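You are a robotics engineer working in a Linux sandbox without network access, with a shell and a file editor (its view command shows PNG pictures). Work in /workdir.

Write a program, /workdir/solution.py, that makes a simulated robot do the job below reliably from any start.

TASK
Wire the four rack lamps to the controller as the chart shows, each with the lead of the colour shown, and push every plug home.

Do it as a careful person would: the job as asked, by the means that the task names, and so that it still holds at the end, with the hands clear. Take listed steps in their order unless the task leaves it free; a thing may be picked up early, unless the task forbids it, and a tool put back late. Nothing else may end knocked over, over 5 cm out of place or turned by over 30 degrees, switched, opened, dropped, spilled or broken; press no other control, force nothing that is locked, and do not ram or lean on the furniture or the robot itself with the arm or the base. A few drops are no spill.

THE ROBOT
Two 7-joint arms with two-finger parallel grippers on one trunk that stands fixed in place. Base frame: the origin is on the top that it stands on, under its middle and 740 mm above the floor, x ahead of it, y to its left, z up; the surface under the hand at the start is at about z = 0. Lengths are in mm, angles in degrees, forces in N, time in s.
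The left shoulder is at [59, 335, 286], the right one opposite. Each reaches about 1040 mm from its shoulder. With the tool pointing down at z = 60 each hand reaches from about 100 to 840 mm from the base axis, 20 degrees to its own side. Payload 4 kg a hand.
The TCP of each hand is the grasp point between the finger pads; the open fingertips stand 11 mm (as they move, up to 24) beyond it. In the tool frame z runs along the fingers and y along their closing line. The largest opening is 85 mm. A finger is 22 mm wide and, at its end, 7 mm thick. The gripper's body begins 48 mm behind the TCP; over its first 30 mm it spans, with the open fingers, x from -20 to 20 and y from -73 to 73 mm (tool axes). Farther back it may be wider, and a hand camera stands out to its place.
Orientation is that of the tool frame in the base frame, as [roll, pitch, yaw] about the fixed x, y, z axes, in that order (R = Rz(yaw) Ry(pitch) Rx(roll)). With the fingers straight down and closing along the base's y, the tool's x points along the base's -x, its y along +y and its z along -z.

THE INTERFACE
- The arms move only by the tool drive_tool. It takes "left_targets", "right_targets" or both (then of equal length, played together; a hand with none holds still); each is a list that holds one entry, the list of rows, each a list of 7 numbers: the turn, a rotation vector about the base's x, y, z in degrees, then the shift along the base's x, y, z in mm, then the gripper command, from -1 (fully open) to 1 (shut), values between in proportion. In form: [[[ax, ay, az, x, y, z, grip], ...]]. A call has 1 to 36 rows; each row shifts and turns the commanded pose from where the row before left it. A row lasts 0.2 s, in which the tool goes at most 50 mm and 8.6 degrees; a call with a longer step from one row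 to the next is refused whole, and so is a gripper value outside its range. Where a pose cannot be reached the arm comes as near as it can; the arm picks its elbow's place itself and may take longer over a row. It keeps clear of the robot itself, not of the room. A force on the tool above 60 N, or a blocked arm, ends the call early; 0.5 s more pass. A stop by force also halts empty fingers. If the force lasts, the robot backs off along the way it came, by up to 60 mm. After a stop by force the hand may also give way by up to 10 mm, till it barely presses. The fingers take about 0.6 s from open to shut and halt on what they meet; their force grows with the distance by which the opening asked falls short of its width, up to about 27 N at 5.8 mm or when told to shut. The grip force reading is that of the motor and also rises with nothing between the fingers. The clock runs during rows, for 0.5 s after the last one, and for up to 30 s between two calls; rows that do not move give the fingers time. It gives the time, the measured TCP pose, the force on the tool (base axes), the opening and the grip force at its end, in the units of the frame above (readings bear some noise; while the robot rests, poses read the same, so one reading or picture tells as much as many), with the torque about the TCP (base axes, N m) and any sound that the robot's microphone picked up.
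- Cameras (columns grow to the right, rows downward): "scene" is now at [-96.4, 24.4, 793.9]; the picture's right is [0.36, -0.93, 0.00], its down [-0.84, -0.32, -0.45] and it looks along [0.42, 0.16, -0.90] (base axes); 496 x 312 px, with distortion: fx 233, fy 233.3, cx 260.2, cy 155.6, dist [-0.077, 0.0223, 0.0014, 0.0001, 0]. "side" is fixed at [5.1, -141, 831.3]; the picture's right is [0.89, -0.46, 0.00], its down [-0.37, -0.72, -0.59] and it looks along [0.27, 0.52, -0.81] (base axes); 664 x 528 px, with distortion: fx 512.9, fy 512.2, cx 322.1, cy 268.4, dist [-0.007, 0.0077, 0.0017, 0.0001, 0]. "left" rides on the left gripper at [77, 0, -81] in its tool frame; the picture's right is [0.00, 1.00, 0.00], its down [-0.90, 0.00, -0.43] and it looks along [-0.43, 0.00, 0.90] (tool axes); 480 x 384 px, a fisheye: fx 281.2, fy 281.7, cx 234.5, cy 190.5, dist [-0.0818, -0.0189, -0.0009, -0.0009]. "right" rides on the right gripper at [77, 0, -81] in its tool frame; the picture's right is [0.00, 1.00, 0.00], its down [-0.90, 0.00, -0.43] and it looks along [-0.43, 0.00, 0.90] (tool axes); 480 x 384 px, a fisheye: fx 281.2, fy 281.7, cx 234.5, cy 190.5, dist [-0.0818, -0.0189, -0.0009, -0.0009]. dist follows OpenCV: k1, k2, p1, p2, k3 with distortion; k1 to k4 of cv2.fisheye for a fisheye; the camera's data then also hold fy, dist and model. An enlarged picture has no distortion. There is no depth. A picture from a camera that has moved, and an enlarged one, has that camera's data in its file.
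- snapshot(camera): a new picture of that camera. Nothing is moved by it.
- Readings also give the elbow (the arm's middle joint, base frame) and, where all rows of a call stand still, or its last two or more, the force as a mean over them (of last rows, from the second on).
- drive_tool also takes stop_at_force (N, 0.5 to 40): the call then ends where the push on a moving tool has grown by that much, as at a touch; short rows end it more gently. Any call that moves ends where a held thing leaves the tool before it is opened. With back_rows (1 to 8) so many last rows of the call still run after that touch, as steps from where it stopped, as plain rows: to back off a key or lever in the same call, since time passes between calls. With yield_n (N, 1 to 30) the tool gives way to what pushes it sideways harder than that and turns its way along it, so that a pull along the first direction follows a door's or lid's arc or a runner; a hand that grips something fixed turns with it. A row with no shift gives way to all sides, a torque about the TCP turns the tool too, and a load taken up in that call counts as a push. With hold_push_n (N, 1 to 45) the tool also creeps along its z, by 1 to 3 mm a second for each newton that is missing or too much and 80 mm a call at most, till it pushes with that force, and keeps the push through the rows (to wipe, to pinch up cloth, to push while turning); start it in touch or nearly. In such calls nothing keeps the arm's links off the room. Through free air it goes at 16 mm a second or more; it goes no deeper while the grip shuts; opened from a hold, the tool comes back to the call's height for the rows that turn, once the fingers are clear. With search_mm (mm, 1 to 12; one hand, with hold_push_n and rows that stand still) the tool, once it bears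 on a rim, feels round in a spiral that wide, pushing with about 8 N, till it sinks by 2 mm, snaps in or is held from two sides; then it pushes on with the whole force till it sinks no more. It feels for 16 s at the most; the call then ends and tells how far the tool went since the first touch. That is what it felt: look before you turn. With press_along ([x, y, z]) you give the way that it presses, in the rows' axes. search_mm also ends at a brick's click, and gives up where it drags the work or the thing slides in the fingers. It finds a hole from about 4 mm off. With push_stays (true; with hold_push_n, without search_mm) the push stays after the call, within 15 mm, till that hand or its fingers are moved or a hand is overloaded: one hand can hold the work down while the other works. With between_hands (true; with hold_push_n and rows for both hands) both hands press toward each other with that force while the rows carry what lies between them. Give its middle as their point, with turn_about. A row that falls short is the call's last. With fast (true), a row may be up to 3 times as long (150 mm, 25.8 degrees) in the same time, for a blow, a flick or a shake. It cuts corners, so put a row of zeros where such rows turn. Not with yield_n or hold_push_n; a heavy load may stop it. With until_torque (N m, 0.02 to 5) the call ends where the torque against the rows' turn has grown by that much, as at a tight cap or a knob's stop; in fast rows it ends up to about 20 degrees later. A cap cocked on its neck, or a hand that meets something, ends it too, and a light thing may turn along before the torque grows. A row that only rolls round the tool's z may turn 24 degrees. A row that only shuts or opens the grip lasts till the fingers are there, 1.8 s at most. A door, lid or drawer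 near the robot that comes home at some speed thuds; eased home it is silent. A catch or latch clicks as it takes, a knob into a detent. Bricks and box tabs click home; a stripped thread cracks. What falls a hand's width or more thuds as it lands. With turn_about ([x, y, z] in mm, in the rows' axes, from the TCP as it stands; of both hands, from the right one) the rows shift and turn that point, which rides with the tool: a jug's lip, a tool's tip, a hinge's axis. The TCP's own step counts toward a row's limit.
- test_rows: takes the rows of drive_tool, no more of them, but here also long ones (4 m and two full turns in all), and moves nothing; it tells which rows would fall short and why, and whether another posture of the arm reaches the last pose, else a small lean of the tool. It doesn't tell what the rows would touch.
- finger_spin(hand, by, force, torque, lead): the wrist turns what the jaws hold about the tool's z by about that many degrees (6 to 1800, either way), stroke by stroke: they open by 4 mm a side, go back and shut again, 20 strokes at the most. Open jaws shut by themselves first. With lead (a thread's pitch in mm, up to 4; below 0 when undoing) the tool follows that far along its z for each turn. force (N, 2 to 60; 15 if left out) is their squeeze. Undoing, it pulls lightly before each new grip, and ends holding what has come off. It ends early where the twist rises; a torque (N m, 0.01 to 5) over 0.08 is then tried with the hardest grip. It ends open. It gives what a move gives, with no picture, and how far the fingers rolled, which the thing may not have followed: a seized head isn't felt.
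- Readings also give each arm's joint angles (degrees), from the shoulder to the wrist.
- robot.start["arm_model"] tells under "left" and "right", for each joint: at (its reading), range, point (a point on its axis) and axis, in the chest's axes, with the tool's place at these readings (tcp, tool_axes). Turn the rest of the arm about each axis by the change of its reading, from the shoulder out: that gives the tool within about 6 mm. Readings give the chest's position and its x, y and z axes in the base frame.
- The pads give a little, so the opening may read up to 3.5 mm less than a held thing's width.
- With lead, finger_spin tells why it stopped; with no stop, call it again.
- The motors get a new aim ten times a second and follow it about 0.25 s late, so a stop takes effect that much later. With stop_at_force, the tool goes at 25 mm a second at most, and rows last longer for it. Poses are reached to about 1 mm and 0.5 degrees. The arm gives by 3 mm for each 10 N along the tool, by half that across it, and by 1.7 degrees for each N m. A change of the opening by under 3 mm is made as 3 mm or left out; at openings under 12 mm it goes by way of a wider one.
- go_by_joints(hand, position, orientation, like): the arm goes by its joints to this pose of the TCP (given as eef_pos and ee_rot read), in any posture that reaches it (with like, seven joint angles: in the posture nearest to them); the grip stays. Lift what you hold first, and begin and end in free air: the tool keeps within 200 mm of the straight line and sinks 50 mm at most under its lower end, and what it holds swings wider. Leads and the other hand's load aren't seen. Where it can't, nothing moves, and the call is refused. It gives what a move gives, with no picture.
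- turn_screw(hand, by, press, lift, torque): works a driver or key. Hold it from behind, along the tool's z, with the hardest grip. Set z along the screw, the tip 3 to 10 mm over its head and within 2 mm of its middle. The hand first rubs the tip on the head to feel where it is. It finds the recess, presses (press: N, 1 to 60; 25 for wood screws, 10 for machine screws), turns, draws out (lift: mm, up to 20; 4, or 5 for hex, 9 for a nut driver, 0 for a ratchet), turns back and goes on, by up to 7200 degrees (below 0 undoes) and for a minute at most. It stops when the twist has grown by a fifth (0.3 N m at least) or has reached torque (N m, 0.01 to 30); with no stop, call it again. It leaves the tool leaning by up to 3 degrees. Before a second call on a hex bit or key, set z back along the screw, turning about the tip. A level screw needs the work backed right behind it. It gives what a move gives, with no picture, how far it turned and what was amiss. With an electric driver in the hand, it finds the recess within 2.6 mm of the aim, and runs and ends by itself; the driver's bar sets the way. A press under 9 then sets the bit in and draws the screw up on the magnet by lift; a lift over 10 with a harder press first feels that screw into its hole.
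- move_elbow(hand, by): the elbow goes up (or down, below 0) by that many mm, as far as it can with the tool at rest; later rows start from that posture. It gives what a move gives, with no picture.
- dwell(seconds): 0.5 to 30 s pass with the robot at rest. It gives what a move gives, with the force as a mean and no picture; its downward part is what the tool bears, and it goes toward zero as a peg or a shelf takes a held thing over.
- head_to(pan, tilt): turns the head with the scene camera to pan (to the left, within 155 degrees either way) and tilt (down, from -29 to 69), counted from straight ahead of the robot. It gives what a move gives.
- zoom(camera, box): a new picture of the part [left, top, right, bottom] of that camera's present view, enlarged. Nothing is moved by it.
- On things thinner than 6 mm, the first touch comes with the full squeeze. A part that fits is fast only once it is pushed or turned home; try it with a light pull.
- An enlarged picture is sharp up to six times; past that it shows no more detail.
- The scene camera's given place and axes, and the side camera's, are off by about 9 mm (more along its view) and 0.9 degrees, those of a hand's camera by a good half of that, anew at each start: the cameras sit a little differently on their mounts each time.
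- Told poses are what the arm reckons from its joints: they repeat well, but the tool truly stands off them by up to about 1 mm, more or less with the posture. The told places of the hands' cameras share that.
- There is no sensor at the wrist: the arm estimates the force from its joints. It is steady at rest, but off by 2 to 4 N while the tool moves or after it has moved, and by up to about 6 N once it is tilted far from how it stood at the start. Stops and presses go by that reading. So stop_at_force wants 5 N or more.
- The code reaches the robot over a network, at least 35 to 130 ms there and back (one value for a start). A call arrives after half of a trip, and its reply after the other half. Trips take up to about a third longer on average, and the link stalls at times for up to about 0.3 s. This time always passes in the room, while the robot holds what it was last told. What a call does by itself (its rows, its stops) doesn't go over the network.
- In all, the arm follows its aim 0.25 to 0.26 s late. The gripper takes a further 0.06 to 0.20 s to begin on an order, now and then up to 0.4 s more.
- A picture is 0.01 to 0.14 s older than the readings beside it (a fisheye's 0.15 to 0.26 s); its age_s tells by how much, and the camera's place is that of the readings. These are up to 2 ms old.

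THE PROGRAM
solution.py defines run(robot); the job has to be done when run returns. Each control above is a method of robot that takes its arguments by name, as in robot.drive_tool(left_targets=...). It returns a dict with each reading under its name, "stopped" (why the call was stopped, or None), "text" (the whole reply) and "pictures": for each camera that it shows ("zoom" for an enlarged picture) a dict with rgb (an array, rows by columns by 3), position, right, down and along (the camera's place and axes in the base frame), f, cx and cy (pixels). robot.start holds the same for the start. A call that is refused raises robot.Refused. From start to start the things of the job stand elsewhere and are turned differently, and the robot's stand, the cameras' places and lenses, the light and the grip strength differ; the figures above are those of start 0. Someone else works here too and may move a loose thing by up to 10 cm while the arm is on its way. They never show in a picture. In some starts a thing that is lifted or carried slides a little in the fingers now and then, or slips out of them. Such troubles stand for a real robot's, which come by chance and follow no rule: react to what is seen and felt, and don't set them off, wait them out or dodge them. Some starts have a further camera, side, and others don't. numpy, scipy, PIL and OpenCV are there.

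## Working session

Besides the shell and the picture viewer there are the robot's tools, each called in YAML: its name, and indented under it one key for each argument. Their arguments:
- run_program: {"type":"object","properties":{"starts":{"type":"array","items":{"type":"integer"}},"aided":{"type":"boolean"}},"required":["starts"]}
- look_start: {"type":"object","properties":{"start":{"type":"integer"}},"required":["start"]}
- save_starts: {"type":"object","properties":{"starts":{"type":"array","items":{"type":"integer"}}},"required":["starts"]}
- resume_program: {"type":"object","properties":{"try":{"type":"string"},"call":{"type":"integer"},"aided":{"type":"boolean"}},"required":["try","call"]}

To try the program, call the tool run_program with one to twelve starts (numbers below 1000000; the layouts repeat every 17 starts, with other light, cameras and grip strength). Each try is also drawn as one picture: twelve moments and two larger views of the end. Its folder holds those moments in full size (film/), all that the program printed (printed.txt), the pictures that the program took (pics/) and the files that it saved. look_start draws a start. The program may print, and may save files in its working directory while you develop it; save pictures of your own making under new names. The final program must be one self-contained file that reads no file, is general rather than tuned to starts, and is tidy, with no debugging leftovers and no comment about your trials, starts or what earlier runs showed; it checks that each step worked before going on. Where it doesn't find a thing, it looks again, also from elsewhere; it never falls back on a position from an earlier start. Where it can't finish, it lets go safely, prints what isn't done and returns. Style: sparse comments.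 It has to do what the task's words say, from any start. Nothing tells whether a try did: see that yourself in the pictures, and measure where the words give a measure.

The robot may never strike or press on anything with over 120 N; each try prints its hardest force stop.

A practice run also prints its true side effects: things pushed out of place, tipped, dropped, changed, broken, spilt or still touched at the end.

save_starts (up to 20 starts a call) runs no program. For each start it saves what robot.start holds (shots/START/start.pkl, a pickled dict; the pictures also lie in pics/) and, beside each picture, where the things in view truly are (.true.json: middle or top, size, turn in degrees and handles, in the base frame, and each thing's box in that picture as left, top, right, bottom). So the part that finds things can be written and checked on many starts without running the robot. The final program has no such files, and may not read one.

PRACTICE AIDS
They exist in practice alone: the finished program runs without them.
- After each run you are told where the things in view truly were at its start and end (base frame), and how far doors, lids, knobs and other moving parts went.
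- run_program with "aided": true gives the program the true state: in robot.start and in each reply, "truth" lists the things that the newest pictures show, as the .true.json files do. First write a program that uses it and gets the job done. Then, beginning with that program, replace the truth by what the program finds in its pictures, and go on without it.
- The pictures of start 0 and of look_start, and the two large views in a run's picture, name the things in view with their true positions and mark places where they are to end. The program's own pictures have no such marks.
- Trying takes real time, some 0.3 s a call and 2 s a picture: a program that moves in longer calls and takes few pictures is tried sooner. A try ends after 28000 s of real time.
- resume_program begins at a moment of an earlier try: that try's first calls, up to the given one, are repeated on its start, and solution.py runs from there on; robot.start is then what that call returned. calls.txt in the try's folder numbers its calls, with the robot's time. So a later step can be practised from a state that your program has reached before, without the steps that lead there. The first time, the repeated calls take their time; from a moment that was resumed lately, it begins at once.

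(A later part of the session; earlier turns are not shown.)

```bash
cd /workdir && sed -n 1130,1640p solution.py
```

```text
                          for arm, picture, s, pixel in self.sightings]
        self.adjust()
        self.fill_room(0.0)
        self.use()
        self.calibrate_head()
        self.assign_colours()

    def find_row(self):
        domes = find_domes(self.head.view)
        for pan, tilt in ((10, 56), (30, 56), (-15, 56), (10, 42)):
            if len(domes) != 4:
                self.use()
                self.head.turn_to(pan, tilt)
                domes = find_domes(self.head.view)
        if len(domes) != 4:
            raise Trouble("the four lamps were not found")
        domes = np.array(sorted(domes, key=lambda p: -p[1]))
        R = axes(heading_of(domes[0] - domes[3]) - 90)
        faces = [Pose(p - R[:, 0] * LAMP_WIDTH / 2, R).at_height(SOCKET_HEIGHT) for p in domes]
        self.boxes = [Box(f"lamp {k + 1} from the left", face, 1) for k, face in enumerate(faces)]
        self.boxes.insert(2, Box("the controller", Pose((faces[1].p + faces[2].p) / 2, R), 4))
        self.sockets = [Socket(box, k) for box in self.boxes for k in range(box.count)]
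        self.fill_room(20.0)

    def fill_room(self, doubt):
        room, row = self.room, self.boxes[2].pose.at_height(0)
        room.front, room.middle, room.left_bound = row.p[0] - doubt, row.p[1], max(550, self.boxes[0].pose.p[1] + 235)
        room.boxes = [(Pose(np.zeros(3), np.eye(3)), np.array([36.0, 36.0, 900.0]))]
        for box in self.boxes:
            width = LAMP_WIDTH if box.count == 1 else CONTROLLER_WIDTH
            middle = box.pose.at_height(0).ahead(LAMP_WIDTH / 2)
            room.boxes.append((middle, np.array([LAMP_WIDTH / 2, width / 2, BOX_HEIGHT]) + doubt))
            if box.count == 1:
                room.boxes.append((middle, np.array([21.0, 21.0, DOME_HEIGHT + 25]) + doubt))
        beyond = self.boxes[-1].pose.at_height(0).shifted(row.R[:, 1] * -290)
        room.boxes.append((beyond, np.array([300.0, 200.0, 70.0])))

    def viewpoint(self, arm, box, look):
        heading, tilt, back, aside, up = np.add(look, (self.surveys - 1) * np.array([8, 4, 5, 0, -6]))
        heading = box.pose.heading + (heading if arm.side == "left" else -heading)
        return Pose(box.pose.p + axes(heading) @ [-back, aside, up], hand_axes(heading, tilt))

    def measure_side(self, arm):
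        """Calibrates the arm's camera on the innermost box that it reaches, and measures the boxes beyond."""
        calibrated = False
        for box in self.boxes[2::-1] if arm.side == "left" else self.boxes[2:]:
            if calibrated:
                self.inspect(arm, box, self.LOOKS[:1]) and self.inspect(arm, box, self.LOOKS[1:2])
            elif arm.spans([self.viewpoint(arm, box, look) for look in self.LOOKS[:4]]):
                calibrated = self.inspect(arm, box, self.LOOKS[:5] if box.count > 1 else self.LOOKS) >= 4

    def inspect(self, arm, box, looks):
        """Sights a box's sockets from several places. Tells how many of the looks found them."""
        sockets, good = [s for s in self.sockets if s.box is box], 0
        for look in looks:
            target = self.viewpoint(arm, box, look)
            if arm.least_cost([target]) > NO_WAY / 2:
                continue
            self.use(arm)
            if np.linalg.norm(arm.aim.p - target.p) > 150 or arm.way_cost([target]) > 8:
                arm.travel([target])
            else:
                arm.go(target, rest=2)
            rough = not (box.measured and arm.mount_error.any())
            half = np.array([0, PORT_PITCH * (box.count - 1) / 2 + 30 + 25 * rough, 45 + 15 * rough])
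            view = arm.look(box_corners(box.pose, half))
            if rough:
                places = discover_sockets(view, box.pose, box.count > 1, box.count, half[1])
                pixels = [] if places is None else view.project(places)
            else:
                pixels = [sight_socket(view, s.pose, s.framed, (16, 22)) for s in sockets]
            seen = [(arm, view.picture, s, pixel) for s, pixel in zip(sockets, pixels) if pixel is not None]
            if seen:
                self.sightings += seen
                box.measured, good = True, good + 1
                self.adjust()
        return good

    def adjust(self):
        """Fits the boxes' places and the errors of both hand cameras to all sightings."""
        views = [View(picture) for _, picture, _, _ in self.sightings]
        guesses = np.array([box.pose.p[:2] for box in self.boxes])

        def misses(x):
            for arm, error in zip(self.arms, x[:12].reshape(2, 6)):
                arm.mount_error = error
            for box, place in zip(self.boxes, x[14:].reshape(-1, 2)):
                box.pose = Pose(np.r_[place, x[12]], axes(x[13]))
            known = [box.pose.p for box in self.boxes if box.measured]
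            off_line = (known - np.mean(known, axis=0)) @ axes(x[13])[:, 0]
            parts = [x[:12] / np.tile([4, 4, 9, 0.6, 0.6, 0.6], 2), [(x[12] - SOCKET_HEIGHT) / 0.3, x[13] / 5],
                     (x[14:] - guesses.ravel()) / 100, off_line]
            for view, (arm, _, socket, pixel) in zip(views, self.sightings):
                view.correct(arm.mount_error)
                depth = view.pose.to_local(socket.pose.p)[2]
                parts.append((view.project(socket.pose.p) - pixel) * depth / view.focal / 0.3)
            return np.concatenate(parts)

        errors = np.ravel([arm.mount_error for arm in self.arms])
        start = np.r_[errors, SOCKET_HEIGHT, self.boxes[2].pose.heading, guesses.ravel()]
        rough = optimize.least_squares(misses, start, max_nfev=5).x
        misses(optimize.least_squares(misses, rough, loss="soft_l1", f_scale=3.0, max_nfev=10).x)

    def calibrate_head(self):
        """Corrects the scene camera by the lamps' domes, whose places are now known."""
        self.face_bench()
        lamps = [box.pose for box in self.boxes if box.count == 1]
        domes = np.array([lamp.to_world([LAMP_WIDTH / 2, 0, DOME_HEIGHT - SOCKET_HEIGHT]) for lamp in lamps])
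        view = self.head.look(np.vstack([domes + [0, 0, 60], domes - [250, 0, DOME_HEIGHT]]), 15)
        self.bench["head"] = bench_colour(view)
        found = np.reshape(find_domes(view), (-1, 3))
        distance = np.linalg.norm(found[:, None] - domes, axis=2)
        good = distance.min(axis=1) < 60
        if good.sum() < 3:
            raise Trouble("the lamps are hidden from the head camera")
        pixels, places = view.project(found[good]), domes[distance.argmin(axis=1)[good]]

        def misses(error):
            view.correct(error)
            return np.r_[error / [7, 7, 14, 0.9, 0.9, 0.9], (view.at_height(pixels, DOME_HEIGHT) - places).ravel()]

        self.head.mount_error = optimize.least_squares(misses, np.zeros(6)).x

    def assign_colours(self):
        """Reads the chart and matches its numbers with those over the sockets."""
        groups = [[s for s in self.sockets if s.framed == framed] for framed in (True, False)]
        for socket in self.sockets:
            views = [View(picture, arm.mount_error) for arm, picture, s, _ in self.sightings if s is socket]
            glyphs = [g for g in (read_number(view, socket.pose, socket.framed) for view in views) if g is not None]
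            socket.number = unit(np.median(glyphs, axis=0)) if glyphs else None
        behind = self.boxes[2].pose.at_height(140).ahead(200)
        for pan, tilt in ((None, None), (0, 45), (20, 40), (-20, 40)):
            if pan is not None:
                self.head.turn_to(heading_of(behind.p) + pan, tilt)
            wide = self.head.look(box_corners(behind, [110, 340, 140]))
            bars = find_bars(wide, self.bench["head"])
            if len(bars) < len(COLOURS):
                continue
            ends = np.vstack([(bar - bar.mean(axis=0)) * 3.3 + bar.mean(axis=0) for bar in bars.values()])
            close = self.head.look(wide.pose.p + 900 * wide.rays(ends), 8)
            for rows in filter(None, (read_chart(view, self.bench["head"]) for view in (close, wide))):
                orders = [pair_up([words[k] for words in rows.values()], [s.number for s in group])
                          for k, group in enumerate(groups)]
                if all(orders):
                    for group, order in zip(groups, orders):
                        for colour, k in zip(rows, order):
                            group[k].colour = colour
                    return self.face_bench() if pan is not None else None
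        raise Trouble("the chart could not be read")


# ---------------------------------------------------------------- grasps

# Where a plug can be gripped: how far ahead of the body's middle, its width there, and the cost.
GRIP_PLACES = [(-5, BODY[1], 0.0), (-9, BODY[1], 0.3), (0, BODY[1], 0.5), (-13, BODY[1], 1.5),
               (8, BODY[1], 1.5), (-18, BODY[1], 2.5), (17, BODY[1], 2.5), (27, NOSE[1], 3.0)]
OPENINGS = (31, 24, 20, 16)
ATTITUDES = [(tilt, lean, hand_axes(0, tilt, lean))
             for tilt in (12, 6, 22, 32, -5, -20) for lean in (0, -7, 7, -14, 14, -21, 21)]
FINGERTIP = 24.2
DEEPEST = 27.5
ON_EDGE = (BODY[1] + BODY[2]) / 2  # a grip narrower than this is on a plug that lies on its side


@dataclass
class Grasp:
    hand: Pose
    held: Pose  # the pose in the hand of the plug, or of the cord where it is pinched
    width: float
    opening: float
    cost: float
    behind: float = 0.0
    covered: bool = False

    @property
    def thing(self):
        return self.hand @ self.held

    @property
    def depth(self):
        """How far beyond the TCP the held thing's axis passes between the fingers."""
        axis = self.held.R[:, 0]
        return self.held.p[2] - self.held.p[0] * axis[2] / axis[0]

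    @property
    def tilt(self):
        return np.degrees(np.arcsin(self.held.R[2, 0]))

    @property
    def approach(self):
        """Where the hand looks from, where it lines up, and where it grips."""
        near = self.hand.drawn_back(32)
        return [near.shifted(33 * UP), near, self.hand]

    def upright_at(self, pose):
        """The hand, fingers straight down, that has the held thing at this place and heading."""
        R = hand_axes(pose.heading - heading_of(FINGERS_DOWN @ self.held.R[:, 0]))
        return Pose(pose.p - R @ self.held.p, R)


def plug_in_hand(along, tilt, depth):
    R = hand_axes(0, tilt)
    return Pose(np.array([along, 0, 0]) - R[:, 2] * depth, R).inverse()


def upright(hand):
    """The hand rolled about its fingertips till the fingers close on a level line."""
    heading, _, dip = Rotation.from_matrix(hand.R @ FINGERS_DOWN).as_euler("ZXY", degrees=True)
    return Pose(hand.drawn_back(-FINGERTIP).p, hand_axes(heading, -dip)).drawn_back(FINGERTIP)


def patch(xs, ys, z=0.0):
    return np.array([(x, y, z) for x in xs for y in ys], float)


def tip_drop(R, opening):
    """How far the lowest corner of the fingertips lies under the TCP."""
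    return FINGERTIP * -R[2, 2] + 11 * abs(R[2, 0]) + (opening / 2 + 7) * abs(R[2, 1])


def swept(frame, width, opening):
    """Points on the bench that the fingers come down on, or close over."""
    beside = np.arange(width / 2 + 2, opening / 2 + 7.6, 1.0)
    return frame.to_world(patch(np.arange(-12, 12.1, 1.5), np.r_[beside, -beside])) * [1, 1, 0] + 4 * UP


def fits(room, grasp, boxes, cords):
    """Whether the open hand gets to the grasp clear of the room and the boxes, with no cord between its fingers."""
    x, y, z = grasp.hand.to_local(cords).T
    if np.any((np.abs(x) < 16) & (np.abs(y) < grasp.opening / 2 + 7) & (z < FINGERTIP + 8)):
        return False
    points = np.vstack([grasp.hand.drawn_back(back).to_world(hand_outline(grasp.opening)) for back in (0, 10, 22, 40)])
    return all(box_distance(points, *box).min() > 1 for box in boxes) and room.clearance(points) > 2.5


def crossings(plug, sight):
    """Where along the plug other leads' cords run over it."""
    others = np.max([share for colour, share in sight.shares.items() if colour != plug.colour], axis=0)
    along = np.arange(-TAIL, TIP, 1.0)
    top = plug.pose.to_world(patch(along, np.arange(-3, 3.1, 1.5), 8)).reshape(len(along), -1, 3)
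    return along[(sight.read(others, top) > 0.3).mean(axis=1) > 0.3]


def body_grasps(room, plug, sight, boxes, cords, pluggable_only, slant):
    """Ways to take a plug by its sides, the best first. A slant suits a plug that its cord holds on a corner."""
    clutter = sight.leads * ~(silhouette(sight.view, plug.pose, 2.0) & (sight.shares[plug.colour] > 0.1))
    crossed, options = crossings(plug, sight), []
    for (along, width, awkward), opening in itertools.product(GRIP_PLACES, OPENINGS):
        pluggable = -15 < along <= 0 and not np.any(crossed > along)
        if np.any(np.abs(crossed - along) < 12) or opening < width + 4 or pluggable_only and not pluggable:
            continue
        middle = plug.pose.ahead(along)
        tips = middle.to_world(patch((-10, 0, 10), np.outer((-1, 1), opening / 2 + np.array([0, 7])).ravel(), -1))
        if room.clearance(tips, boxes) < 0.5:
            continue
        littered = min((sight.read(clutter, swept(middle, width, opening)) > 0.3).mean() / 0.04, 1.0)
        for (tilt, lean, attitude), floor in itertools.product(ATTITUDES, (1.5, 5.2)):
            R = plug.pose.R @ attitude
            depth = max(18.5, (floor - 0.08 * abs(lean) + tip_drop(R, opening) - middle.p[2]) / -R[2, 2])
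            cost = awkward + ((31 - opening) / 9) ** 2 + abs(tilt - 12) / 8 + ((lean - slant) / 10) ** 2
            cost += max(depth - 21, 0) ** 2 / 8 + littered * (2 if floor > 5 else 14)
            if depth < DEEPEST - 0.5 - (BODY[1] - width):
                hand = Pose(middle.p - R[:, 2] * depth, R)
                options.append((cost, along, tilt, lean, depth, hand, width, opening, pluggable))
    taken = set()
    for cost, along, tilt, lean, depth, hand, width, opening, pluggable in sorted(options, key=lambda o: o[0]):
        kind = (tilt, lean, 0 if pluggable else along)
        if kind not in taken:
            grasp = Grasp(hand, plug_in_hand(along, tilt, depth), width, opening, cost, covered=len(crossed) > 0)
            if fits(room, grasp, boxes, cords):
                taken.add(kind)
                yield grasp


def pinches(room, sight, frame, behind, boxes, cords):
    """The best ways to pinch a cord at a frame, for either heading of the hand and several tilts."""
    costs = {opening: 2 + (20 - opening) / 6 + 100 * (sight.read(sight.leads, swept(frame, 6.5, opening)) > 0.3).mean()
             for opening in (20, 11)}
    for backwards, tilt in itertools.product((0, 180), (0, 15, 25)):
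        options = []
        for (opening, cost), lean in itertools.product(costs.items(), (0, -9, 9)):
            R = hand_axes(frame.heading + backwards, tilt, lean)
            hand = Pose(frame.p - R[:, 2] * (tip_drop(R, 6) - frame.p[2]) / -R[2, 2], R)
            cost += (tilt / 14) ** 2 + abs(lean) / 4
            options.append(Grasp(hand, hand.inverse() @ frame, 2 * CORD_RADIUS, opening, cost, behind))
        options.sort(key=lambda grasp: grasp.cost)
        yield from itertools.islice((grasp for grasp in options if fits(room, grasp, boxes, cords)), 1)


# ---------------------------------------------------------------- planning

@dataclass
class Plan:
    """An arm takes a plug or its cord through the goals: into a socket, to a better place, or to the other hand."""
    cost: float
    plug: Plug
    arm: Arm
    grasp: Grasp
    goals: list
    socket: Socket = None
    sequel: "Plan" = None

    @property
    def hoists(self):
        return self.goals[0].p[2] > TRAVEL_HEIGHT

    @property
    def rolls(self):
        return abs(self.goals[-1].R[2, 1]) > 0.5


class Planner(Station):
    """Finds the loose plugs and decides what to do with them."""

    def __init__(self, robot):
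        super().__init__(robot)
        self.plugs, self.sights, self.fixed = [], [], {}
        self.tried, self.ghosts, self.on_edge, self.askew = [], [], [], []
        self.steps, self.hoists, self.rolls = (collections.Counter() for _ in range(3))
        self.latest, self.laid_out = None, False
        self.haste = 0.0

    def open_sockets(self, colour):
        return [s for s in self.sockets if s.colour == colour and not s.plugged]

    def filled_sockets(self, colour):
        return [s for s in self.sockets if s.colour == colour and s.plugged]

    def loose_plugs(self, colour):
        return [p for p in self.plugs if p.colour == colour]

    def sight(self, arm, points):
        if arm.side not in self.bench:
            self.bench[arm.side] = bench_colour(next(View(picture) for a, picture, _, _ in self.sightings if a is arm))
        return Sight(arm.look(points), self.bench[arm.side])

    def add_sight(self, sight):
        for socket in self.sockets:
            if socket.plugged:
                sight.hide(socket.colour, socket.home)
        self.sights.append(sight)

    def best_sight(self, points):
        return next((s for s in self.sights[::-1] if s.view.sees(points).all()), self.sights[0])

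    def obstacles(self, near, but=None):
        """Boxes round the plugs near a place, and round the cords that stand out from the sockets."""
        boxes = [box for p in self.plugs if p is not but and p.score for box in p.boxes()]
        boxes += [(s.home.ahead(-20), np.array([34.0, 8.5, 8.0])) for s in self.sockets if s.plugged]
        return [box for box in boxes if np.linalg.norm(box[0].p - near) < 130]

    def fixed_points(self, lowest=0.0):
        """Where cords may be that would pull at a socket if a hand took them along."""
        points = np.vstack([np.zeros((0, 3)), *self.fixed.values()])
        return points[points[:, 2] > lowest]

    def overhang(self, places, reach):
        """From 1 right under a hanging cord to 0 well beyond reach of any."""
        distance, _ = KDTree(self.fixed_points(20)[:, :2]).query(places[:, :2], distance_upper_bound=2 * reach)
        return np.exp(-(distance / reach) ** 2)

    # ---- finding

    def find_plugs(self):
        room = self.room
        self.sights, self.plugs = [], []
        view = self.head.top_view((room.front - 400, room.middle - 480), (room.front + 60, room.middle + 480))
        top = Sight(view, self.bench["head"])
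        self.add_sight(top)
        self.fixed = {}
        for colour in self.fixed_leads():
            parts = [top.hanging_points(colour, s.home.ahead(-TAIL)) for s in self.filled_sockets(colour)]
            self.fixed[colour] = np.vstack(parts if self.open_sockets(colour) else [*parts, top.cord_points(colour)])
        for colour in filter(self.open_sockets, COLOURS):
            found = [p for p in top.plugs(colour) if room.clearance(p.pose.p[None]) > 0
                     and (p.score > 0.75 or not is_among(p.pose.p, self.ghosts, 12))]
            self.plugs += found[:len(self.open_sockets(colour))]

    def look_again(self, colour):
        """Looks with the head turned. Failing that, takes the place where the cord leads out of sight for the plug."""
        self.head.turn_to(0.7 * heading_of([450, self.room.middle]) + (-1) ** self.steps[colour] * 20, 66)
        self.find_plugs()
        self.face_bench()
        if not self.loose_plugs(colour):
            self.follow_to_end(colour)

    def follow_to_end(self, colour):
        taken = [s.home.p for s in self.filled_sockets(colour)]
        ends = self.sights[0].cord_ends(colour, self.steps[colour])
        if not ends:
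            raise Trouble(f"the {colour} lead is not to be seen")
        end = max(ends, key=lambda end: sum(np.linalg.norm(end.p - place) for place in taken))
        self.plugs.append(Plug(colour, end.ahead(TAIL), 0.0))

    def look_closer(self, plan):
        """Looks at what is to be gripped with the hand's camera. Tells whether it is there."""
        plug, thing = plan.plug, plan.grasp.thing
        sight = self.sight(plan.arm, box_corners(Pose(thing.p, plan.arm.aim.R), [55, 55, 0]))
        self.fixed = {colour: points[sight.allows(colour, points)] for colour, points in self.fixed.items()}
        self.add_sight(sight)
        for other in sorted(self.plugs, key=lambda p: p is not plug):
            if sight.view.sees(box_corners(other.pose, [TAIL, 10, 0])).all():
                pose = sight.locate(other, 9, 24) or other is plug and sight.locate(other, 22, 180)
                if pose and (other is plug or np.linalg.norm(pose.p - plug.pose.p) > 11):
                    other.pose, other.score = pose, 1.0
                elif other is plug:
                    self.ghosts.append(plug.pose.p)
                    plug.score = 0.0
        self.plugs = [p for p in self.plugs if p is plug or np.linalg.norm(p.pose.p - plug.pose.p) > 11]
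        if plan.grasp.behind:
            return plug.score == 1 or sight.centre_on_cord(plug.colour, thing, 8.0)[1] > 0.45
        return plug.score > 0

    # ---- which lead

    def next_lead(self):
        """A lead that is begun comes first; then one that leaves the robot's middle free, lies on top, and in front."""
        top, fixed = self.sights[0], self.fixed_leads()

        def urgency(colour):
            sockets, others = self.open_sockets(colour), set(COLOURS) - {colour}
            inwards = sum(s.pose.p[1] - self.room.middle for s in sockets) * self.room.middle < 0
            cuts = top.pieces(colour, fixed - {colour}) - top.pieces(colour, others)
            front = np.mean([p.pose.p[0] for p in self.loose_plugs(colour)] or [self.room.front])
            return self.steps[colour] // 8, len(sockets), colour != self.latest, inwards, cuts, front

        return min(filter(self.open_sockets, COLOURS), key=urgency)

    def fixed_leads(self):
        return {s.colour for s in self.sockets if s.plugged}

    def plan(self, colour):
        """A lead under fixed cords is hoisted onto them first, or it would link with them on its way."""
        on_top = self.laid_out and colour == self.latest
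        may_hoist = colour not in self.fixed_leads() and not on_top and self.hoists[colour] < 3
        planners = [self.plan_plugging, self.plan_handing, self.plan_moving]
        if may_hoist:
            planners.insert(0 if self.sights[0].touches(colour, self.fixed_leads()) else 2, self.plan_hoisting)
        plan = next(filter(None, (planner(colour) for planner in planners)), None)
        if not plan:
            self.follow_to_end(colour)
            plan = self.plan_moving(colour)
        if not plan:
            raise Trouble(f"the {colour} lead cannot be taken anywhere")
        return plan

    # ---- grasps

    def side_grasps(self, plug, pluggable_only, count):
        sight = self.best_sight(box_corners(plug.pose, [TAIL, 20, 0]))
        misgrips = sum(np.linalg.norm(plug.pose.p - place) < 25 for place in self.askew)
        grasps = body_grasps(self.room, plug, sight, self.obstacles(plug.pose.p, plug), self.fixed_points(10),
                             pluggable_only, (0, 25, -25)[misgrips % 3])
        return list(itertools.islice(grasps, count if plug.score else 0))

    def pinches_at(self, colour, frame, behind):
        sight = self.best_sight(box_corners(frame, [16, 20, 0]))
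        frame, seen = sight.centre_on_cord(colour, frame, 3.0 if sight is self.sights[0] else 8.0)
        grasps = pinches(self.room, sight, frame, behind, self.obstacles(frame.p), self.fixed_points())
        return list(grasps) if seen > 0.45 else []

    def cord_grasps(self, plug, length):
        frames = self.best_sight(box_corners(plug.tail.ahead(-10), [14, 10, 0])).follow_cord(plug.colour, plug.tail, 19)
        frames += self.sights[0].follow_cord(plug.colour, frames[-1], length - TAIL - 12)[1:]
        return [grasp for k in range(2, len(frames), 2)
                for grasp in self.pinches_at(plug.colour, frames[k], TAIL + k * CORD_STEP)]

    def bight_grasps(self, colour):
        """Pinches of a lead where it is farthest from its plugs."""
        top, grasps = self.sights[0], []
        points = top.cord_points(colour)
        points = points[self.room.clearance(points[:, None]) > 10]
        behind = np.min([np.linalg.norm(points - p.pose.p, axis=1) for p in self.loose_plugs(colour)], axis=0)
        left = (behind > max(behind.max(initial=0) - 90, 120)) & (behind < LEAD_LENGTH / 2 + 60)
        while left.any():
            k = np.argmax(behind * left)
            left &= np.linalg.norm(points - points[k], axis=1) > 12
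            grasps += self.pinches_at(colour, top.frame_on_cord(colour, points[k]), min(behind[k], LEAD_LENGTH / 2))
        return grasps

    def effort(self, arm, grasp):
        """The cost of a grasp for an arm: more where one was tried already, less where the hand hovers."""
        distances = np.linalg.norm(np.reshape(self.tried, (-1, 3)) - grasp.thing.p, axis=1)
        travel = -self.haste if arm.is_at(grasp.approach[0], 16, 16) else 2 if arm in self.working else 3
        return grasp.cost + 6 * np.exp(-(distances / 18) ** 2).sum() + travel

    # ---- ways

    def carry_way(self, arm, grasp, goals):
        """The hand's way from a grasp: out, up, across to the held thing's first goal, and through the others."""
        back = -45 * direction(grasp.thing.heading)
        out = grasp.hand.drawn_back(18)
        if grasp.covered and self.room.clearance(out.shifted(back).to_world(hand_outline(15))) > 5:
            out = grasp.hand.shifted(back + 5 * UP)
        thing, height = out @ grasp.held, goals[0].p[2]
        ahead = self.room.front - thing.p[0]
        ahead = np.clip(ahead, 85, 130) if height > TRAVEL_HEIGHT else max(ahead, 62)
        lifted = Pose(np.array([self.room.front - ahead, thing.p[1], height]), thing.R)
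        up = grasp.upright_at(lifted) if arm.spans([grasp.upright_at(lifted)], 20) else lifted @ grasp.held.inverse()
        return [out, up, grasp.upright_at(goals[0])] + [goal @ grasp.held.inverse() for goal in goals[1:]]

    def whole_way(self, plan):
        return plan.grasp.approach + self.carry_way(plan.arm, plan.grasp, plan.goals)

    def is_clear(self, way, opening=15):
        points = [pose.to_world(hand_outline(opening)) for pose in between(way[0], way[1:], 25.0, 15.0)]
        return self.room.clearance(np.vstack(points)) > 2.5

    def can_go_on(self, arm, way):
        """The cost of the way from where the arm now hovers, if it is near."""
        near = arm.is_at(way[0], 70, 45) and self.is_clear([arm.aim, way[0]], arm.opening)
```

```bash
cd /workdir && sed -n 1640,2195p solution.py | cut -c1-130 | head -290
```

```text
        near = arm.is_at(way[0], 70, 45) and self.is_clear([arm.aim, way[0]], arm.opening)
        return arm.way_cost(way) if near else NO_WAY

    def choose(self, options, limit):
        """The option that costs least, with the arm's strain counted in."""
        best, tests = None, 0
        for plan in sorted(options, key=lambda option: option.cost):
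            if plan.cost > limit - 1 or tests > 40:
                break
            way = self.whole_way(plan)
            if plan.arm.spans(way) and self.is_clear(way[3:]):
                tests += 1
                strain = self.can_go_on(plan.arm, way)
                if strain > 8:
                    strain = min(strain, plan.arm.least_cost(way) + 2)
                if plan.cost + strain < limit:
                    plan.cost = limit = plan.cost + strain
                    best = plan
        return best

    # ---- into a socket

    def sockets_for(self, plug):
        """The left half of a lead goes to the left socket, which leaves the cord untwisted."""
        sockets = self.open_sockets(plug.colour)
        others = [p for p in self.loose_plugs(plug.colour) if p is not plug and p.score]
        if len(sockets) < 2 or not others:
            return sockets
        return sockets[:1] if self.sights[0].is_left_of(plug, others[0]) else sockets[1:]

    def plan_plugging(self, colour):
        pairs = [(plug, socket) for plug in self.loose_plugs(colour) for socket in self.sockets_for(plug)
                 if not is_among(plug.pose.p, self.on_edge, 25)]
        best = None
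        for plug, socket in pairs:
            lamp_first = 6 * socket.framed * (len(pairs) > 1)
            options = [Plan(self.effort(arm, grasp) + lamp_first, plug, arm, grasp, socket.way_in, socket)
                       for grasp in self.side_grasps(plug, True, 20) for arm in self.arms]
            best = self.choose(options, best.cost if best else 26) or best
        return best

    # ---- from hand to hand

    def meeting(self, arm, colour):
        """The plug's pose at a handover as an arm takes it; the two arms' poses are a quarter turn apart."""
        y = np.clip(np.mean([s.pose.p[1] for s in self.sockets if s.colour == colour]), -60, 230)
        return Pose(np.array([self.room.front - 65, y, 230]), axes(0, 0, -45 if arm.side == "left" else 45))

    def taking_way(self, plan):
        parked = Pose(self.room.parking(plan.arm.side), FINGERS_DOWN)
        return [parked, plan.grasp.hand.drawn_back(120), *self.whole_way(plan)[1:]]

    def stands_by(self, plan):
        return plan.arm not in self.working and plan.arm.way_cost(self.taking_way(plan)) < 18

    def taking_cost(self, plan):
        way = self.taking_way(plan)
        if self.stands_by(plan):
            return plan.arm.way_cost(way)
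        cost = plan.arm.least_cost(way)
        return cost + 2 if cost < 16 and plan.arm.best_route(way)[2] else NO_WAY

    def plan_handing(self, colour):
        """A plug that lies on its side is lifted by its nose, for the other hand to grip it the right way round."""
        options = []
        for plug in (p for p in self.loose_plugs(colour) if is_among(p.pose.p, self.on_edge, 25)):
            noses = [g for g in self.side_grasps(plug, False, 300) if g.width < BODY[1] and not g.covered]
            choices = itertools.product(self.sockets_for(plug), itertools.permutations(self.arms), (12, 4))
            for socket, (giver, taker), tilt in choices:
                held, meeting = plug_in_hand(-7, tilt, 21), self.meeting(giver, colour)
                grasps = [g for g in noses if g.tilt < tilt - 15 and giver.spans(g.approach)]
                taken = Grasp(self.meeting(taker, colour) @ held.inverse(), held, BODY[1], 36, 0.0)
                sequel = Plan(0.0, plug, taker, taken, socket.way_in, socket)
                strain = self.taking_cost(sequel) if grasps else NO_WAY
                goals = [Pose(meeting.p - [35, 0, 130], np.eye(3)), meeting]
                options += [Plan(self.effort(giver, g) + strain, plug, giver, g, goals, None, sequel) for g in grasps]
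        return self.choose(options, 50)

    # ---- to a better place

    def open_places(self, colour, headings, nearest):
        """Places on the bench, with headings, from which a hand can take a plug to a socket."""
        xs, ys = np.arange(nearest, self.room.front - 94, 16.0), self.room.middle + np.arange(-330, 331, 16.0)
        places = patch(xs, ys, BODY[2] / 2)
        headings = np.repeat(headings, len(places))
        places = np.tile(places, (len(headings) // len(places), 1))
        held, wrists = plug_in_hand(-5, 6, 20).inverse(), places + HAND_LENGTH * UP
        reached = [arm.reaches(wrists, 30) & arm.reaches(wrists - 55 * direction(headings), 10) for arm in self.arms]
        good = np.ones(len(places), bool)
        for socket in self.open_sockets(colour):
            good &= np.any([r & arm.spans([socket.home @ held]) for r, arm in zip(reached, self.arms)], axis=0)
        return places[good], headings[good]

    def plan_moving(self, colour):
        options = []
        for plug in self.loose_plugs(colour):
            if is_among(plug.pose.p, self.on_edge, 25):
                for roll, bonus in ((ROLL, -18), (-ROLL, -14)):
                    options += self.moves(plug, self.cord_grasps(plug, 68), roll * (-1) ** self.rolls[colour], bonus)
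            options += self.moves(plug, self.side_grasps(plug, False, 40) + self.cord_grasps(plug, 340))
        return self.choose(options, 90)

    def moves(self, plug, grasps, roll=0.0, extra=0.0):
        options = []
        for arm in self.arms:
            costs = [(self.effort(arm, g) + g.behind / 30 + extra, g) for g in grasps if arm.spans(g.approach)]
            options += [Plan(cost + more, plug, arm, grasp, goals) for cost, grasp in best_of(costs, 30)
                        for more, goals in self.destinations(arm, plug, grasp, roll, 5 if roll else 2)]
        return options

    def destinations(self, arm, plug, grasp, roll, count):
        """Goals that leave a plug in the open, rolled over by so much, with their costs."""
        start, dragged = grasp.thing, grasp.behind > STIFF_LENGTH
        turns = np.array([0] if dragged else range(-80, 81, 20))
        places, headings = self.open_places(plug.colour, start.heading + turns, 150)
        if dragged:
            headings = heading_of(plug.pose.p - places)
        ways, distance = direction(headings), np.linalg.norm(places - plug.pose.p, axis=1)
        ends = places - ways * grasp.behind
        along = places[:, None] + ways[:, None] * np.array([[-25], [0], [20]])
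        cost = 45 * self.sights[0].crowding(plug.colour, 0.5, along)
        cost += distance / 70 + np.abs(wrap(headings - start.heading)) / 45 + np.abs(wrap(headings)) / 60
        cost += 12 * self.overhang(places, 35) + 6 * self.overhang(ends, 25)
        cost += 3 * np.max([self.overhang(ends + k / 10 * (start.p - ends), 15) for k in range(1, 9)], axis=0)
        for other in self.loose_plugs(plug.colour):
            cost += 6 * np.exp(-(np.linalg.norm(places - other.pose.p, axis=1) / 80) ** 2) * (other is not plug)
        for spot in self.tried:
            cost += 3 * np.exp(-(np.linalg.norm(places - spot, axis=1) / 40) ** 2)
        wrists = ends + HAND_LENGTH * (np.cos(np.radians(roll)) * UP + np.sin(np.radians(roll)) * np.cross(ways, UP))
        good = (distance > 55 * (roll == 0)) & (ends[:, 0] > 120) & (ends[:, 0] < self.room.front - 70)
        good &= arm.reaches(wrists) & (wrists[:, 0] > 120) & (wrists[:, 0] < self.room.front)
        for socket in self.filled_sockets(plug.colour):
            good &= np.linalg.norm(ends - socket.home.p, axis=1) < LEAD_LENGTH - 115 - grasp.behind
        found = []
        for k in cheapest(cost, good, places, count):
            end = Pose(ends[k], axes(headings[k], 0, roll)).at_height(min(start.p[2], BODY[2] / 2) + 2)
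            if roll:
                end = end.shifted(UP * (12 - (end @ grasp.held.inverse()).to_world(hand_outline(6))[:, 2].min()))
            found.append((cost[k], [Pose(end.p, axes(end.heading)).at_height(60), end]))
        return found

    def plan_hoisting(self, colour):
        """A hanging cord creeps out from between level fingertips, so a tilted pinch is preferred."""
        plug, options = self.loose_plugs(colour)[0], []
        grasps = self.bight_grasps(colour)
        for arm in self.arms:
            costs = [(self.effort(arm, g) + (LEAD_LENGTH / 2 - g.behind) / 8 + 8 * (abs(g.tilt) < 10), g)
                     for g in grasps if arm.spans(g.approach)]
            options += [Plan(cost + more, plug, arm, grasp, goals) for cost, grasp in best_of(costs, 16)
                        for more, goals in self.landings(arm, colour, grasp, 3)]
        return self.choose(options, 70)

    def landings(self, arm, colour, grasp, count):
        """Goals that lift a lead clear by its bight and lay it down with both plugs in the open, with their costs."""
        start, span = grasp.thing, LEAD_LENGTH / 2 - 25
        height = min(LEAD_LENGTH - grasp.behind + 30, 410)
        heading = heading_of(np.mean([p.pose.p for p in self.loose_plugs(colour)], axis=0) - start.p)
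        places, headings = self.open_places(colour, heading + np.arange(-160, 161, 20), 200)
        ways, turns = direction(headings), wrap(headings - heading)
        ends = places - span * ways
        around = patch((-40, 0, 40), (-40, 0, 40))
        cost = 70 * self.sights[0].crowding(colour, 0.0, places[:, None] + around)
        cost += np.abs(turns) / 40 + np.abs(wrap(headings)) / 40 + np.abs(places[:, 0] - self.room.front + 135) / 25
        cost += np.abs(places[:, 1] - np.mean([s.pose.p[1] for s in self.open_sockets(colour)])) / 60
        cost += 12 * self.overhang(places, 70)
        good = (ends[:, 0] > 130) & (ends[:, 0] < self.room.front - 75)
        good &= arm.reaches(ends + (HAND_LENGTH + 15) * UP)
        good &= arm.reaches(places + 20 * ways + (HAND_LENGTH + height + 15) * UP)
        found = []
        for k in cheapest(cost, good, np.hstack([places, ends]), count):
            arc = [Pose(places[k] + along * ways[k], axes(start.heading + turns[k])).at_height(z)
                   for along, z in ((20, height), (-70, 270), (-180, 150), (-span, 25))]
            found.append((cost[k], [grasp.upright_at(pose) @ grasp.held for pose in arc]))
        return found


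# ---------------------------------------------------------------- the job

class Job(Planner):
    def __init__(self, robot):
        super().__init__(robot)
        self.misfits, self.narrow, self.undone = (collections.Counter() for _ in range(3))
        self.in_doubt = self.pulled = False

    def wire(self):
        for _ in range(90):
            if self.needs_check or self.all_plugged:
                self.attempt(self.check_all)
            if not self.all_plugged:
                self.attempt(self.work_on_next_lead)
            elif not self.needs_check:
                return

    @property
    def all_plugged(self):
        return all(socket.plugged for socket in self.sockets)

    @property
    def needs_check(self):
        return self.in_doubt or self.link.heard["pop"] > 0

    def attempt(self, step):
        try:
            step()
        except SETBACKS as trouble:
            print(f"Setback: {trouble}.")
            self.let_go()
            return False
        return True

    def work_on_next_lead(self):
        self.use()
        self.find_plugs()
        colour = self.next_lead()
        self.steps[colour] += 1
        if self.steps[colour] > 6 and colour in self.fixed_leads() and self.undone[colour] < 3:
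            return self.start_afresh(colour)
        if not self.loose_plugs(colour):
            self.look_again(colour)
        plan = self.approach(colour)
        self.grip(plan.arm, plan.grasp)
        self.laid_out = self.laid_out and colour == self.latest and not plan.hoists
        self.latest = colour
        if plan.sequel:
            self.hand_over(plan)
            self.connect(plan.sequel)
        elif plan.socket:
            self.make_sure_flat(plan)
            self.connect(plan)
        else:
            self.relocate(plan)

    # ---- taking and moving

    def approach(self, colour):
        """Hovers over a grasp and plans anew from a close look, till the plan holds."""
        plan = self.plan(colour)
        try:
            for self.haste in (0, 2, 5, 9, 14, 20):
                arm, way = plan.arm, self.whole_way(plan)
                if plan.sequel:
                    self.stand_by(plan.sequel)
                self.use(arm)
                arm.opening = plan.grasp.opening
                if self.can_go_on(arm, way) < 12:
                    arm.go(way[0], rest=2)
                else:
                    arm.travel(way)
                if not self.look_closer(plan) and self.steps[colour] % 3:
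                    raise Trouble(f"the {colour} lead is not where it was")
                plan = self.plan(colour)
                way = self.whole_way(plan)
                looked = self.best_sight(box_corners(plan.grasp.thing, [16, 20, 0])) is self.sights[-1]
                ready = not plan.sequel or self.stands_by(plan.sequel)
                if looked and ready and plan.arm is arm and arm.is_at(way[0], 16, 16) and self.can_go_on(arm, way) < 30:
                    return plan
            raise Trouble(f"no grasp of the {colour} lead stands up to a close look")
        finally:
            self.tried.append(plan.grasp.thing.p)

    def grip(self, arm, grasp):
        """Goes down and shuts the fingers, and notes where the thing then is between them."""
        thing = grasp.thing
        arm.opening = grasp.opening
        arm.settle(grasp.approach[1])
        if not arm.move(grasp.hand, step=4, stop_at_force=9):
            arm.move(arm.aim.drawn_back(1.5))
        if grasp.depth + arm.pose.to_local(grasp.hand.p)[2] > DEEPEST + 1.5:
            raise Trouble("the fingers met something on their way down")
        arm.set_gap(0)
        if not max(grasp.width - 5.5, 0.7) < arm.gap < grasp.width + 2.3:
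            if arm.gap > grasp.width:
                self.askew.append(thing.p)
            arm.set_gap(max(grasp.opening, arm.gap + 4))
            raise Trouble("the fingers did not close on what they should")
        grasp.hand, grasp.held = arm.pose, Pose(arm.pose.to_local(thing.p) * [1, 0, 1], grasp.held.R)

    def carry(self, arm, targets):
        """Moves what the hand holds, and goes back a little if the lead pulls."""
        poses = between(targets[0], targets[1:], 8.0, 7.0)
        done = arm.move(targets[0], step=12.0) and arm.play(poses, stop_at_force=7)
        if arm.gap < 0.7:
            raise Trouble("the lead slipped out of the fingers")
        if not done:
            self.pulled = True
            reached = int(np.argmin([np.linalg.norm(pose.p - arm.aim.p) for pose in poses]))
            arm.play(poses[max(reached - 8, 0):reached][::-1])
            raise Trouble("the lead caught on something")

    def lay_down(self, arm, target):
```

```bash
cd /workdir && sed -n 1930,2195p solution.py
```

```text
        arm.move(target, step=5.0, stop_at_force=8)
        self.leave(arm)

    def leave(self, arm):
        """Opens the hand upright and wide, since a springy cord stays on a slanting finger or in a narrow gap."""
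        if abs(arm.aim.R[2, 1]) > 0.5:
            arm.set_gap(20)
            arm.move(upright(arm.aim).shifted(6 * UP), stop_at_force=12)
        arm.set_gap(44)
        arm.rise()

    def relocate(self, plan):
        colour, way = plan.plug.colour, self.carry_way(plan.arm, plan.grasp, plan.goals)
        self.hoists[colour] += plan.hoists
        self.carry(plan.arm, way[:-1])
        self.lay_down(plan.arm, way[-1])
        self.laid_out |= plan.hoists
        if is_among(plan.plug.pose.p, self.on_edge, 25):
            self.rolls[colour] += plan.rolls
            self.on_edge = [] if plan.grasp.behind else [plan.goals[-1].p]

    def set_aside(self, arm, plug, grasp):
        """Draws the held plug back from its socket and lays it where it can be gripped afresh."""
        if arm.opening == 0 and arm.move(arm.aim.shifted(-35 * self.boxes[2].pose.R[:, 0]), step=5.0, stop_at_force=25):
            grasp.hand, grasp.covered = arm.aim, False
            plug.pose = grasp.thing
            for _, (over, end) in self.destinations(arm, plug, grasp, 0.0, 4):
                way = self.carry_way(arm, grasp, [over.at_height(CARRY_HEIGHT), end])
                if arm.way_cost(way) < NO_WAY / 2:
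                    self.carry(arm, way[:-1])
                    plug.pose = end
                    return self.lay_down(arm, way[-1])
        self.let_go()

    def let_go(self):
        """Lays down whatever a hand holds and lifts the hand clear."""
        for arm in self.working:
            with contextlib.suppress(Trouble):
                if arm.opening == 0 and arm.gap > 0.7:
                    place = np.array([min(arm.aim.p[0], self.room.front - 90), arm.aim.p[1], arm.aim.p[2]])
                    low = Pose(place, arm.aim.R).at_height(tip_drop(arm.aim.R, 26) + 4)
                    if arm.move(Pose(place, arm.aim.R), stop_at_force=10) and arm.way_cost([low]) < NO_WAY / 2:
                        self.lay_down(arm, low)
                if arm.opening == 0:
                    arm.set_gap(31)
                arm.rise()

    # ---- handing over

    def stand_by(self, plan):
        """Parks the arm that is to take over, in a posture from which it can go straight on."""
        if not self.stands_by(plan):
            self.use(plan.arm)
            plan.arm.travel(self.taking_way(plan))
            self.working = []

    def hand_over(self, plan):
        giver, taker, grasp = plan.arm, plan.sequel.arm, plan.sequel.grasp
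        if giver.gap > NOSE[1:].mean():
            self.on_edge = []
            giver.set_gap(plan.grasp.opening)
            raise Trouble(f"the {plan.plug.colour} plug lies flat after all")
        *way, end = self.carry_way(giver, plan.grasp, plan.goals)
        self.carry(giver, way)
        giver.go(end, step=8.0, stop_at_force=13)
        giver.settle(end)
        self.working, taker.opening = [giver, taker], grasp.opening
        try:
            taker.go(*self.taking_way(plan.sequel)[:2])
            self.grip(taker, grasp)
        except Trouble:
            self.stand_back(taker, giver)
            raise
        self.stand_back(giver, taker)
        grasp.hand = taker.aim

    def stand_back(self, empty, holding):
        """Ends a handover: one hand lets go and is parked, the other comes upright."""
        empty.set_gap(36)
        empty.move(empty.aim.drawn_back(120))
        self.use(holding)
        holding.go(upright(holding.aim))

    # ---- plugging in

    def make_sure_flat(self, plan):
        """Goes by the width of the grip; as that may deceive, every fourth narrow grip is tried all the same."""
        arm, colour = plan.arm, plan.plug.colour
        self.narrow[colour] += arm.gap < ON_EDGE
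        if arm.gap < ON_EDGE and self.narrow[colour] % 4:
            self.on_edge.append(plan.plug.pose.p)
            arm.set_gap(plan.grasp.opening)
            raise Trouble(f"the {colour} plug lies on its side")

    def connect(self, plan):
        arm, socket, colour = plan.arm, plan.socket, plan.plug.colour
        self.carry(arm, self.carry_way(plan.arm, plan.grasp, plan.goals)[:-1])
        try:
            self.plug_in(arm, socket, plan.grasp.held)
        except Trouble:
            if arm.gap < 0.7:
                socket.plugged = self.in_doubt = True
            else:
                self.set_aside(arm, plan.plug, plan.grasp)
            if self.misfits[colour] >= 2:
                self.misfits[colour] = 0
                self.on_edge.append(plan.plug.pose.p)
            raise
        self.steps[colour] = self.narrow[colour] = self.misfits[colour] = 0
        self.tried, self.on_edge, self.askew = [], [], []
        self.release(arm)
        self.check(arm, socket)

    def plug_in(self, arm, socket, gripped):
        for higher in (0, 2.5, -2.5):
            held, mouth = self.line_up(arm, socket, gripped)
            mouth = mouth.shifted(higher * UP)
            arm.settle(mouth.ahead(-3 - TIP) @ held.inverse())
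            if self.push_home(arm, mouth, held):
                socket.plugged = True
                return
            if arm.gap < ON_EDGE:
                self.misfits[socket.colour] += 1
                break
        self.misfits[socket.colour] += 1
        raise Trouble(f"the {socket.colour} plug does not go into {socket}")

    def release(self, arm):
        arm.set_gap(31)
        arm.go(arm.aim.drawn_back(40), rest=2)

    def line_up(self, arm, socket, gripped):
        """Brings the held plug before the socket and looks. Gives its pose in the hand and the mouth's pose."""
        arm.go(socket.plug_at(-11) @ gripped.inverse(), step=4.0, rest=2)
        expected = arm.pose @ gripped
        sight = self.sight(arm, np.vstack([box_corners(expected, [36, 14, 10]), box_corners(socket.pose, [0, 16, 14])]))
        tries = [fit_plug(sight.view, sight.shares[socket.colour], expected, [2.5, 0.8, 2, 0.05, 6, 0.3],
                          expected @ Pose(np.array([0, 0, -sunk]), axes(0, 3 * sunk)), gripped=True) for sunk in (0, 4)]
        pose, support = tries[tries[1][1] > tries[0][1] + 0.03]
        slide = expected.inverse() @ pose
        mouth, pixel = socket.pose, sight_socket(sight.view, socket.pose, socket.framed, (3, 3))
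        if pixel is not None:
            ray = sight.view.rays(pixel)
            mouth = Pose(sight.view.pose.p + ray * ((mouth.p - sight.view.pose.p) @ ray), mouth.R)
        held = gripped @ slide
        home = mouth.ahead(NOSE[0] - TIP) @ held.inverse()
        if (support < 0.55 or np.linalg.norm(slide.p) > 6 or abs(slide.pitch) > 16
                or self.room.clearance(home.to_world(hand_outline(15))) < 0.5):
            raise Trouble(f"the {socket.colour} plug has slid in the fingers")
        return held, mouth

    def push_home(self, arm, mouth, held, latched=False):
        """Wiggles the plug in till it snaps, then seats it firmly. Tells whether it is home."""
        def hand_at(depth, aside=(0, 0), rock=(0, 0)):
            return (mouth @ Pose(np.r_[depth - 3, aside], axes(*rock))).ahead(3 - TIP) @ held.inverse()

        def measured_depth():
            return mouth.to_local((arm.pose @ held).ahead(TIP).p)[0]

        rest, snaps, depth = arm.force, self.link.heard["snap"], measured_depth()
        asked, aside, stalls, push = depth + 6, np.zeros(2), 0, 0.0
        circle = np.array([(1, 0), (0, 1), (-1, 0), (0, -1), (0, 0)])
        while asked < 40 and (push < 16 if latched else stalls < 6):
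            shake = 1.5 + 0.4 * stalls if depth < 4 else 0.7
            rock = np.array([1.5 + 0.3 * stalls, 3.0 + 1.2 * stalls]) * (depth > 4 or stalls > 2)
            wiggle = [hand_at(asked, aside + shake * c, rock * c) for c in circle for _ in range(1 + (stalls > 0))]
            arm.play(wiggle[-1:] * 2 if latched else wiggle)
            if arm.gap < 0.7:
                raise Trouble("the plug slipped out of the fingers")
            force = (arm.force - rest) @ mouth.R
            push, depth = -force[0], measured_depth()
            latched = latched or self.link.heard["snap"] > snaps
            wanted = 8 + 1.5 * stalls if depth < 2.5 else 19 + 1.5 * stalls
            stalls += push > wanted - 3
            asked += np.clip((wanted - push) / 1.4, -4, 4)
            aside = np.clip(aside + 0.3 * force[1:], -5, 5)
        arm.move(hand_at(depth + 1, aside / 2), step=4.0)
        return latched or depth > NOSE[0] + 1 and arm.gap > ON_EDGE

    # ---- checking

    def shortfall(self, arm, socket):
        """How far the plug in a socket stands out from home, or None if there is no plug."""
        sight = self.sight(arm, box_corners(socket.home, [36, 20, 15]))
        share = sight.shares[socket.colour]
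        tries = [fit_plug(sight.view, share, socket.home, [8, 0.7, 0.3, 1, 1.2, 2], socket.plug_at(depth))
                 for depth in (NOSE[0], 8.0, 3.0)]
        pose, support = max(tries, key=lambda t: t[1])
        back = socket.home.to_world(patch(range(-14, 1, 2), range(-6, 7, 2), BODY[2] / 2))
        filled = (sight.read(share, back) > 0.4).mean()
        if support > 0.35 and filled > 0.25:
            return -socket.home.to_local(pose.p)[0]
        return 3.0 if filled > 0.6 else None

    def grip_in_socket(self, arm, socket, short):
        held = plug_in_hand(-7, 8, 20)
        grasp = Grasp(socket.home.ahead(-short) @ held.inverse(), held, BODY[1], 31, 0.0)
        self.grip(arm, grasp)
        return grasp

    def check(self, arm, socket, push_anyway=False):
        """Looks whether a socket's plug sits right against the face, and pushes it again if it does not."""
        self.in_doubt, was_in_doubt = True, self.in_doubt
        short = self.shortfall(arm, socket)
        for tolerance in (-np.inf if push_anyway else 1.0, 3.5):
            if short is not None and short > tolerance:
                grasp = self.grip_in_socket(arm, socket, short)
                self.push_home(arm, socket.pose, grasp.held, latched=short < 3.5)
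                self.release(arm)
                short = self.shortfall(arm, socket)
        socket.plugged = short is not None and short < 3.5
        if short is not None and not socket.plugged:
            self.set_aside(arm, Plug(socket.colour, socket.home, 1.0), self.grip_in_socket(arm, socket, short))
        self.in_doubt = was_in_doubt
        arm.rise()

    def visit(self, socket):
        """Brings a hand over a socket's plug."""
        way = [socket.home @ plug_in_hand(-7, 8, 60).inverse(), socket.plug_at(-22) @ plug_in_hand(-7, 8, 20).inverse()]
        for arm in sorted(self.arms, key=lambda a: a.least_cost(way) + (0 if a in self.working else 5)):
            with contextlib.suppress(Trouble):
                self.use(arm)
                arm.opening = 31
                arm.travel(way)
                return arm
        raise Trouble(f"no hand gets to {socket}")

    def check_all(self):
        """Looks at every plug once more. If a cord was pulled on the way, the last round pushes them all again."""
        self.pulled |= self.link.heard["pop"] > 0
        self.in_doubt, self.link.heard["pop"] = True, 0
        last_round = self.all_plugged
        for socket in self.sockets[::-1]:
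            if socket.plugged:
                self.check(self.visit(socket), socket, self.pulled and last_round)
        self.use()
        self.in_doubt = False

    def start_afresh(self, colour):
        """Unplugs a lead whose other end will not come, so that it can be lifted clear."""
        socket = self.filled_sockets(colour)[0]
        self.undone[colour] += 1
        arm = self.visit(socket)
        grasp = self.grip_in_socket(arm, socket, 0.0)
        self.steps[colour], self.hoists[colour], self.laid_out = 0, 0, False
        self.in_doubt = True
        self.set_aside(arm, Plug(colour, socket.home, 1.0), grasp)

    def finish(self):
        self.let_go()
        with contextlib.suppress(Trouble):
            self.use()
        for socket in self.sockets:
            if socket.colour and not socket.plugged:
                print(f"Not done: no {socket.colour} plug is home in {socket}.")
        if self.needs_check:
            print("Not done: the plugs could not all be checked.")


def run(robot):
    job = Job(robot)
    if any(job.attempt(job.survey) for _ in range(3)):
        job.wire()
    else:
        print("Not done: the sockets and the chart could not be made out, so no lamp is wired.")
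    job.finish()
```

```bash
cd /workdir && cp solution.py old/final_025.py && md5sum solution.py
```

```text
f440a7994bcbf7a992ae7f192b379d74  solution.py
```

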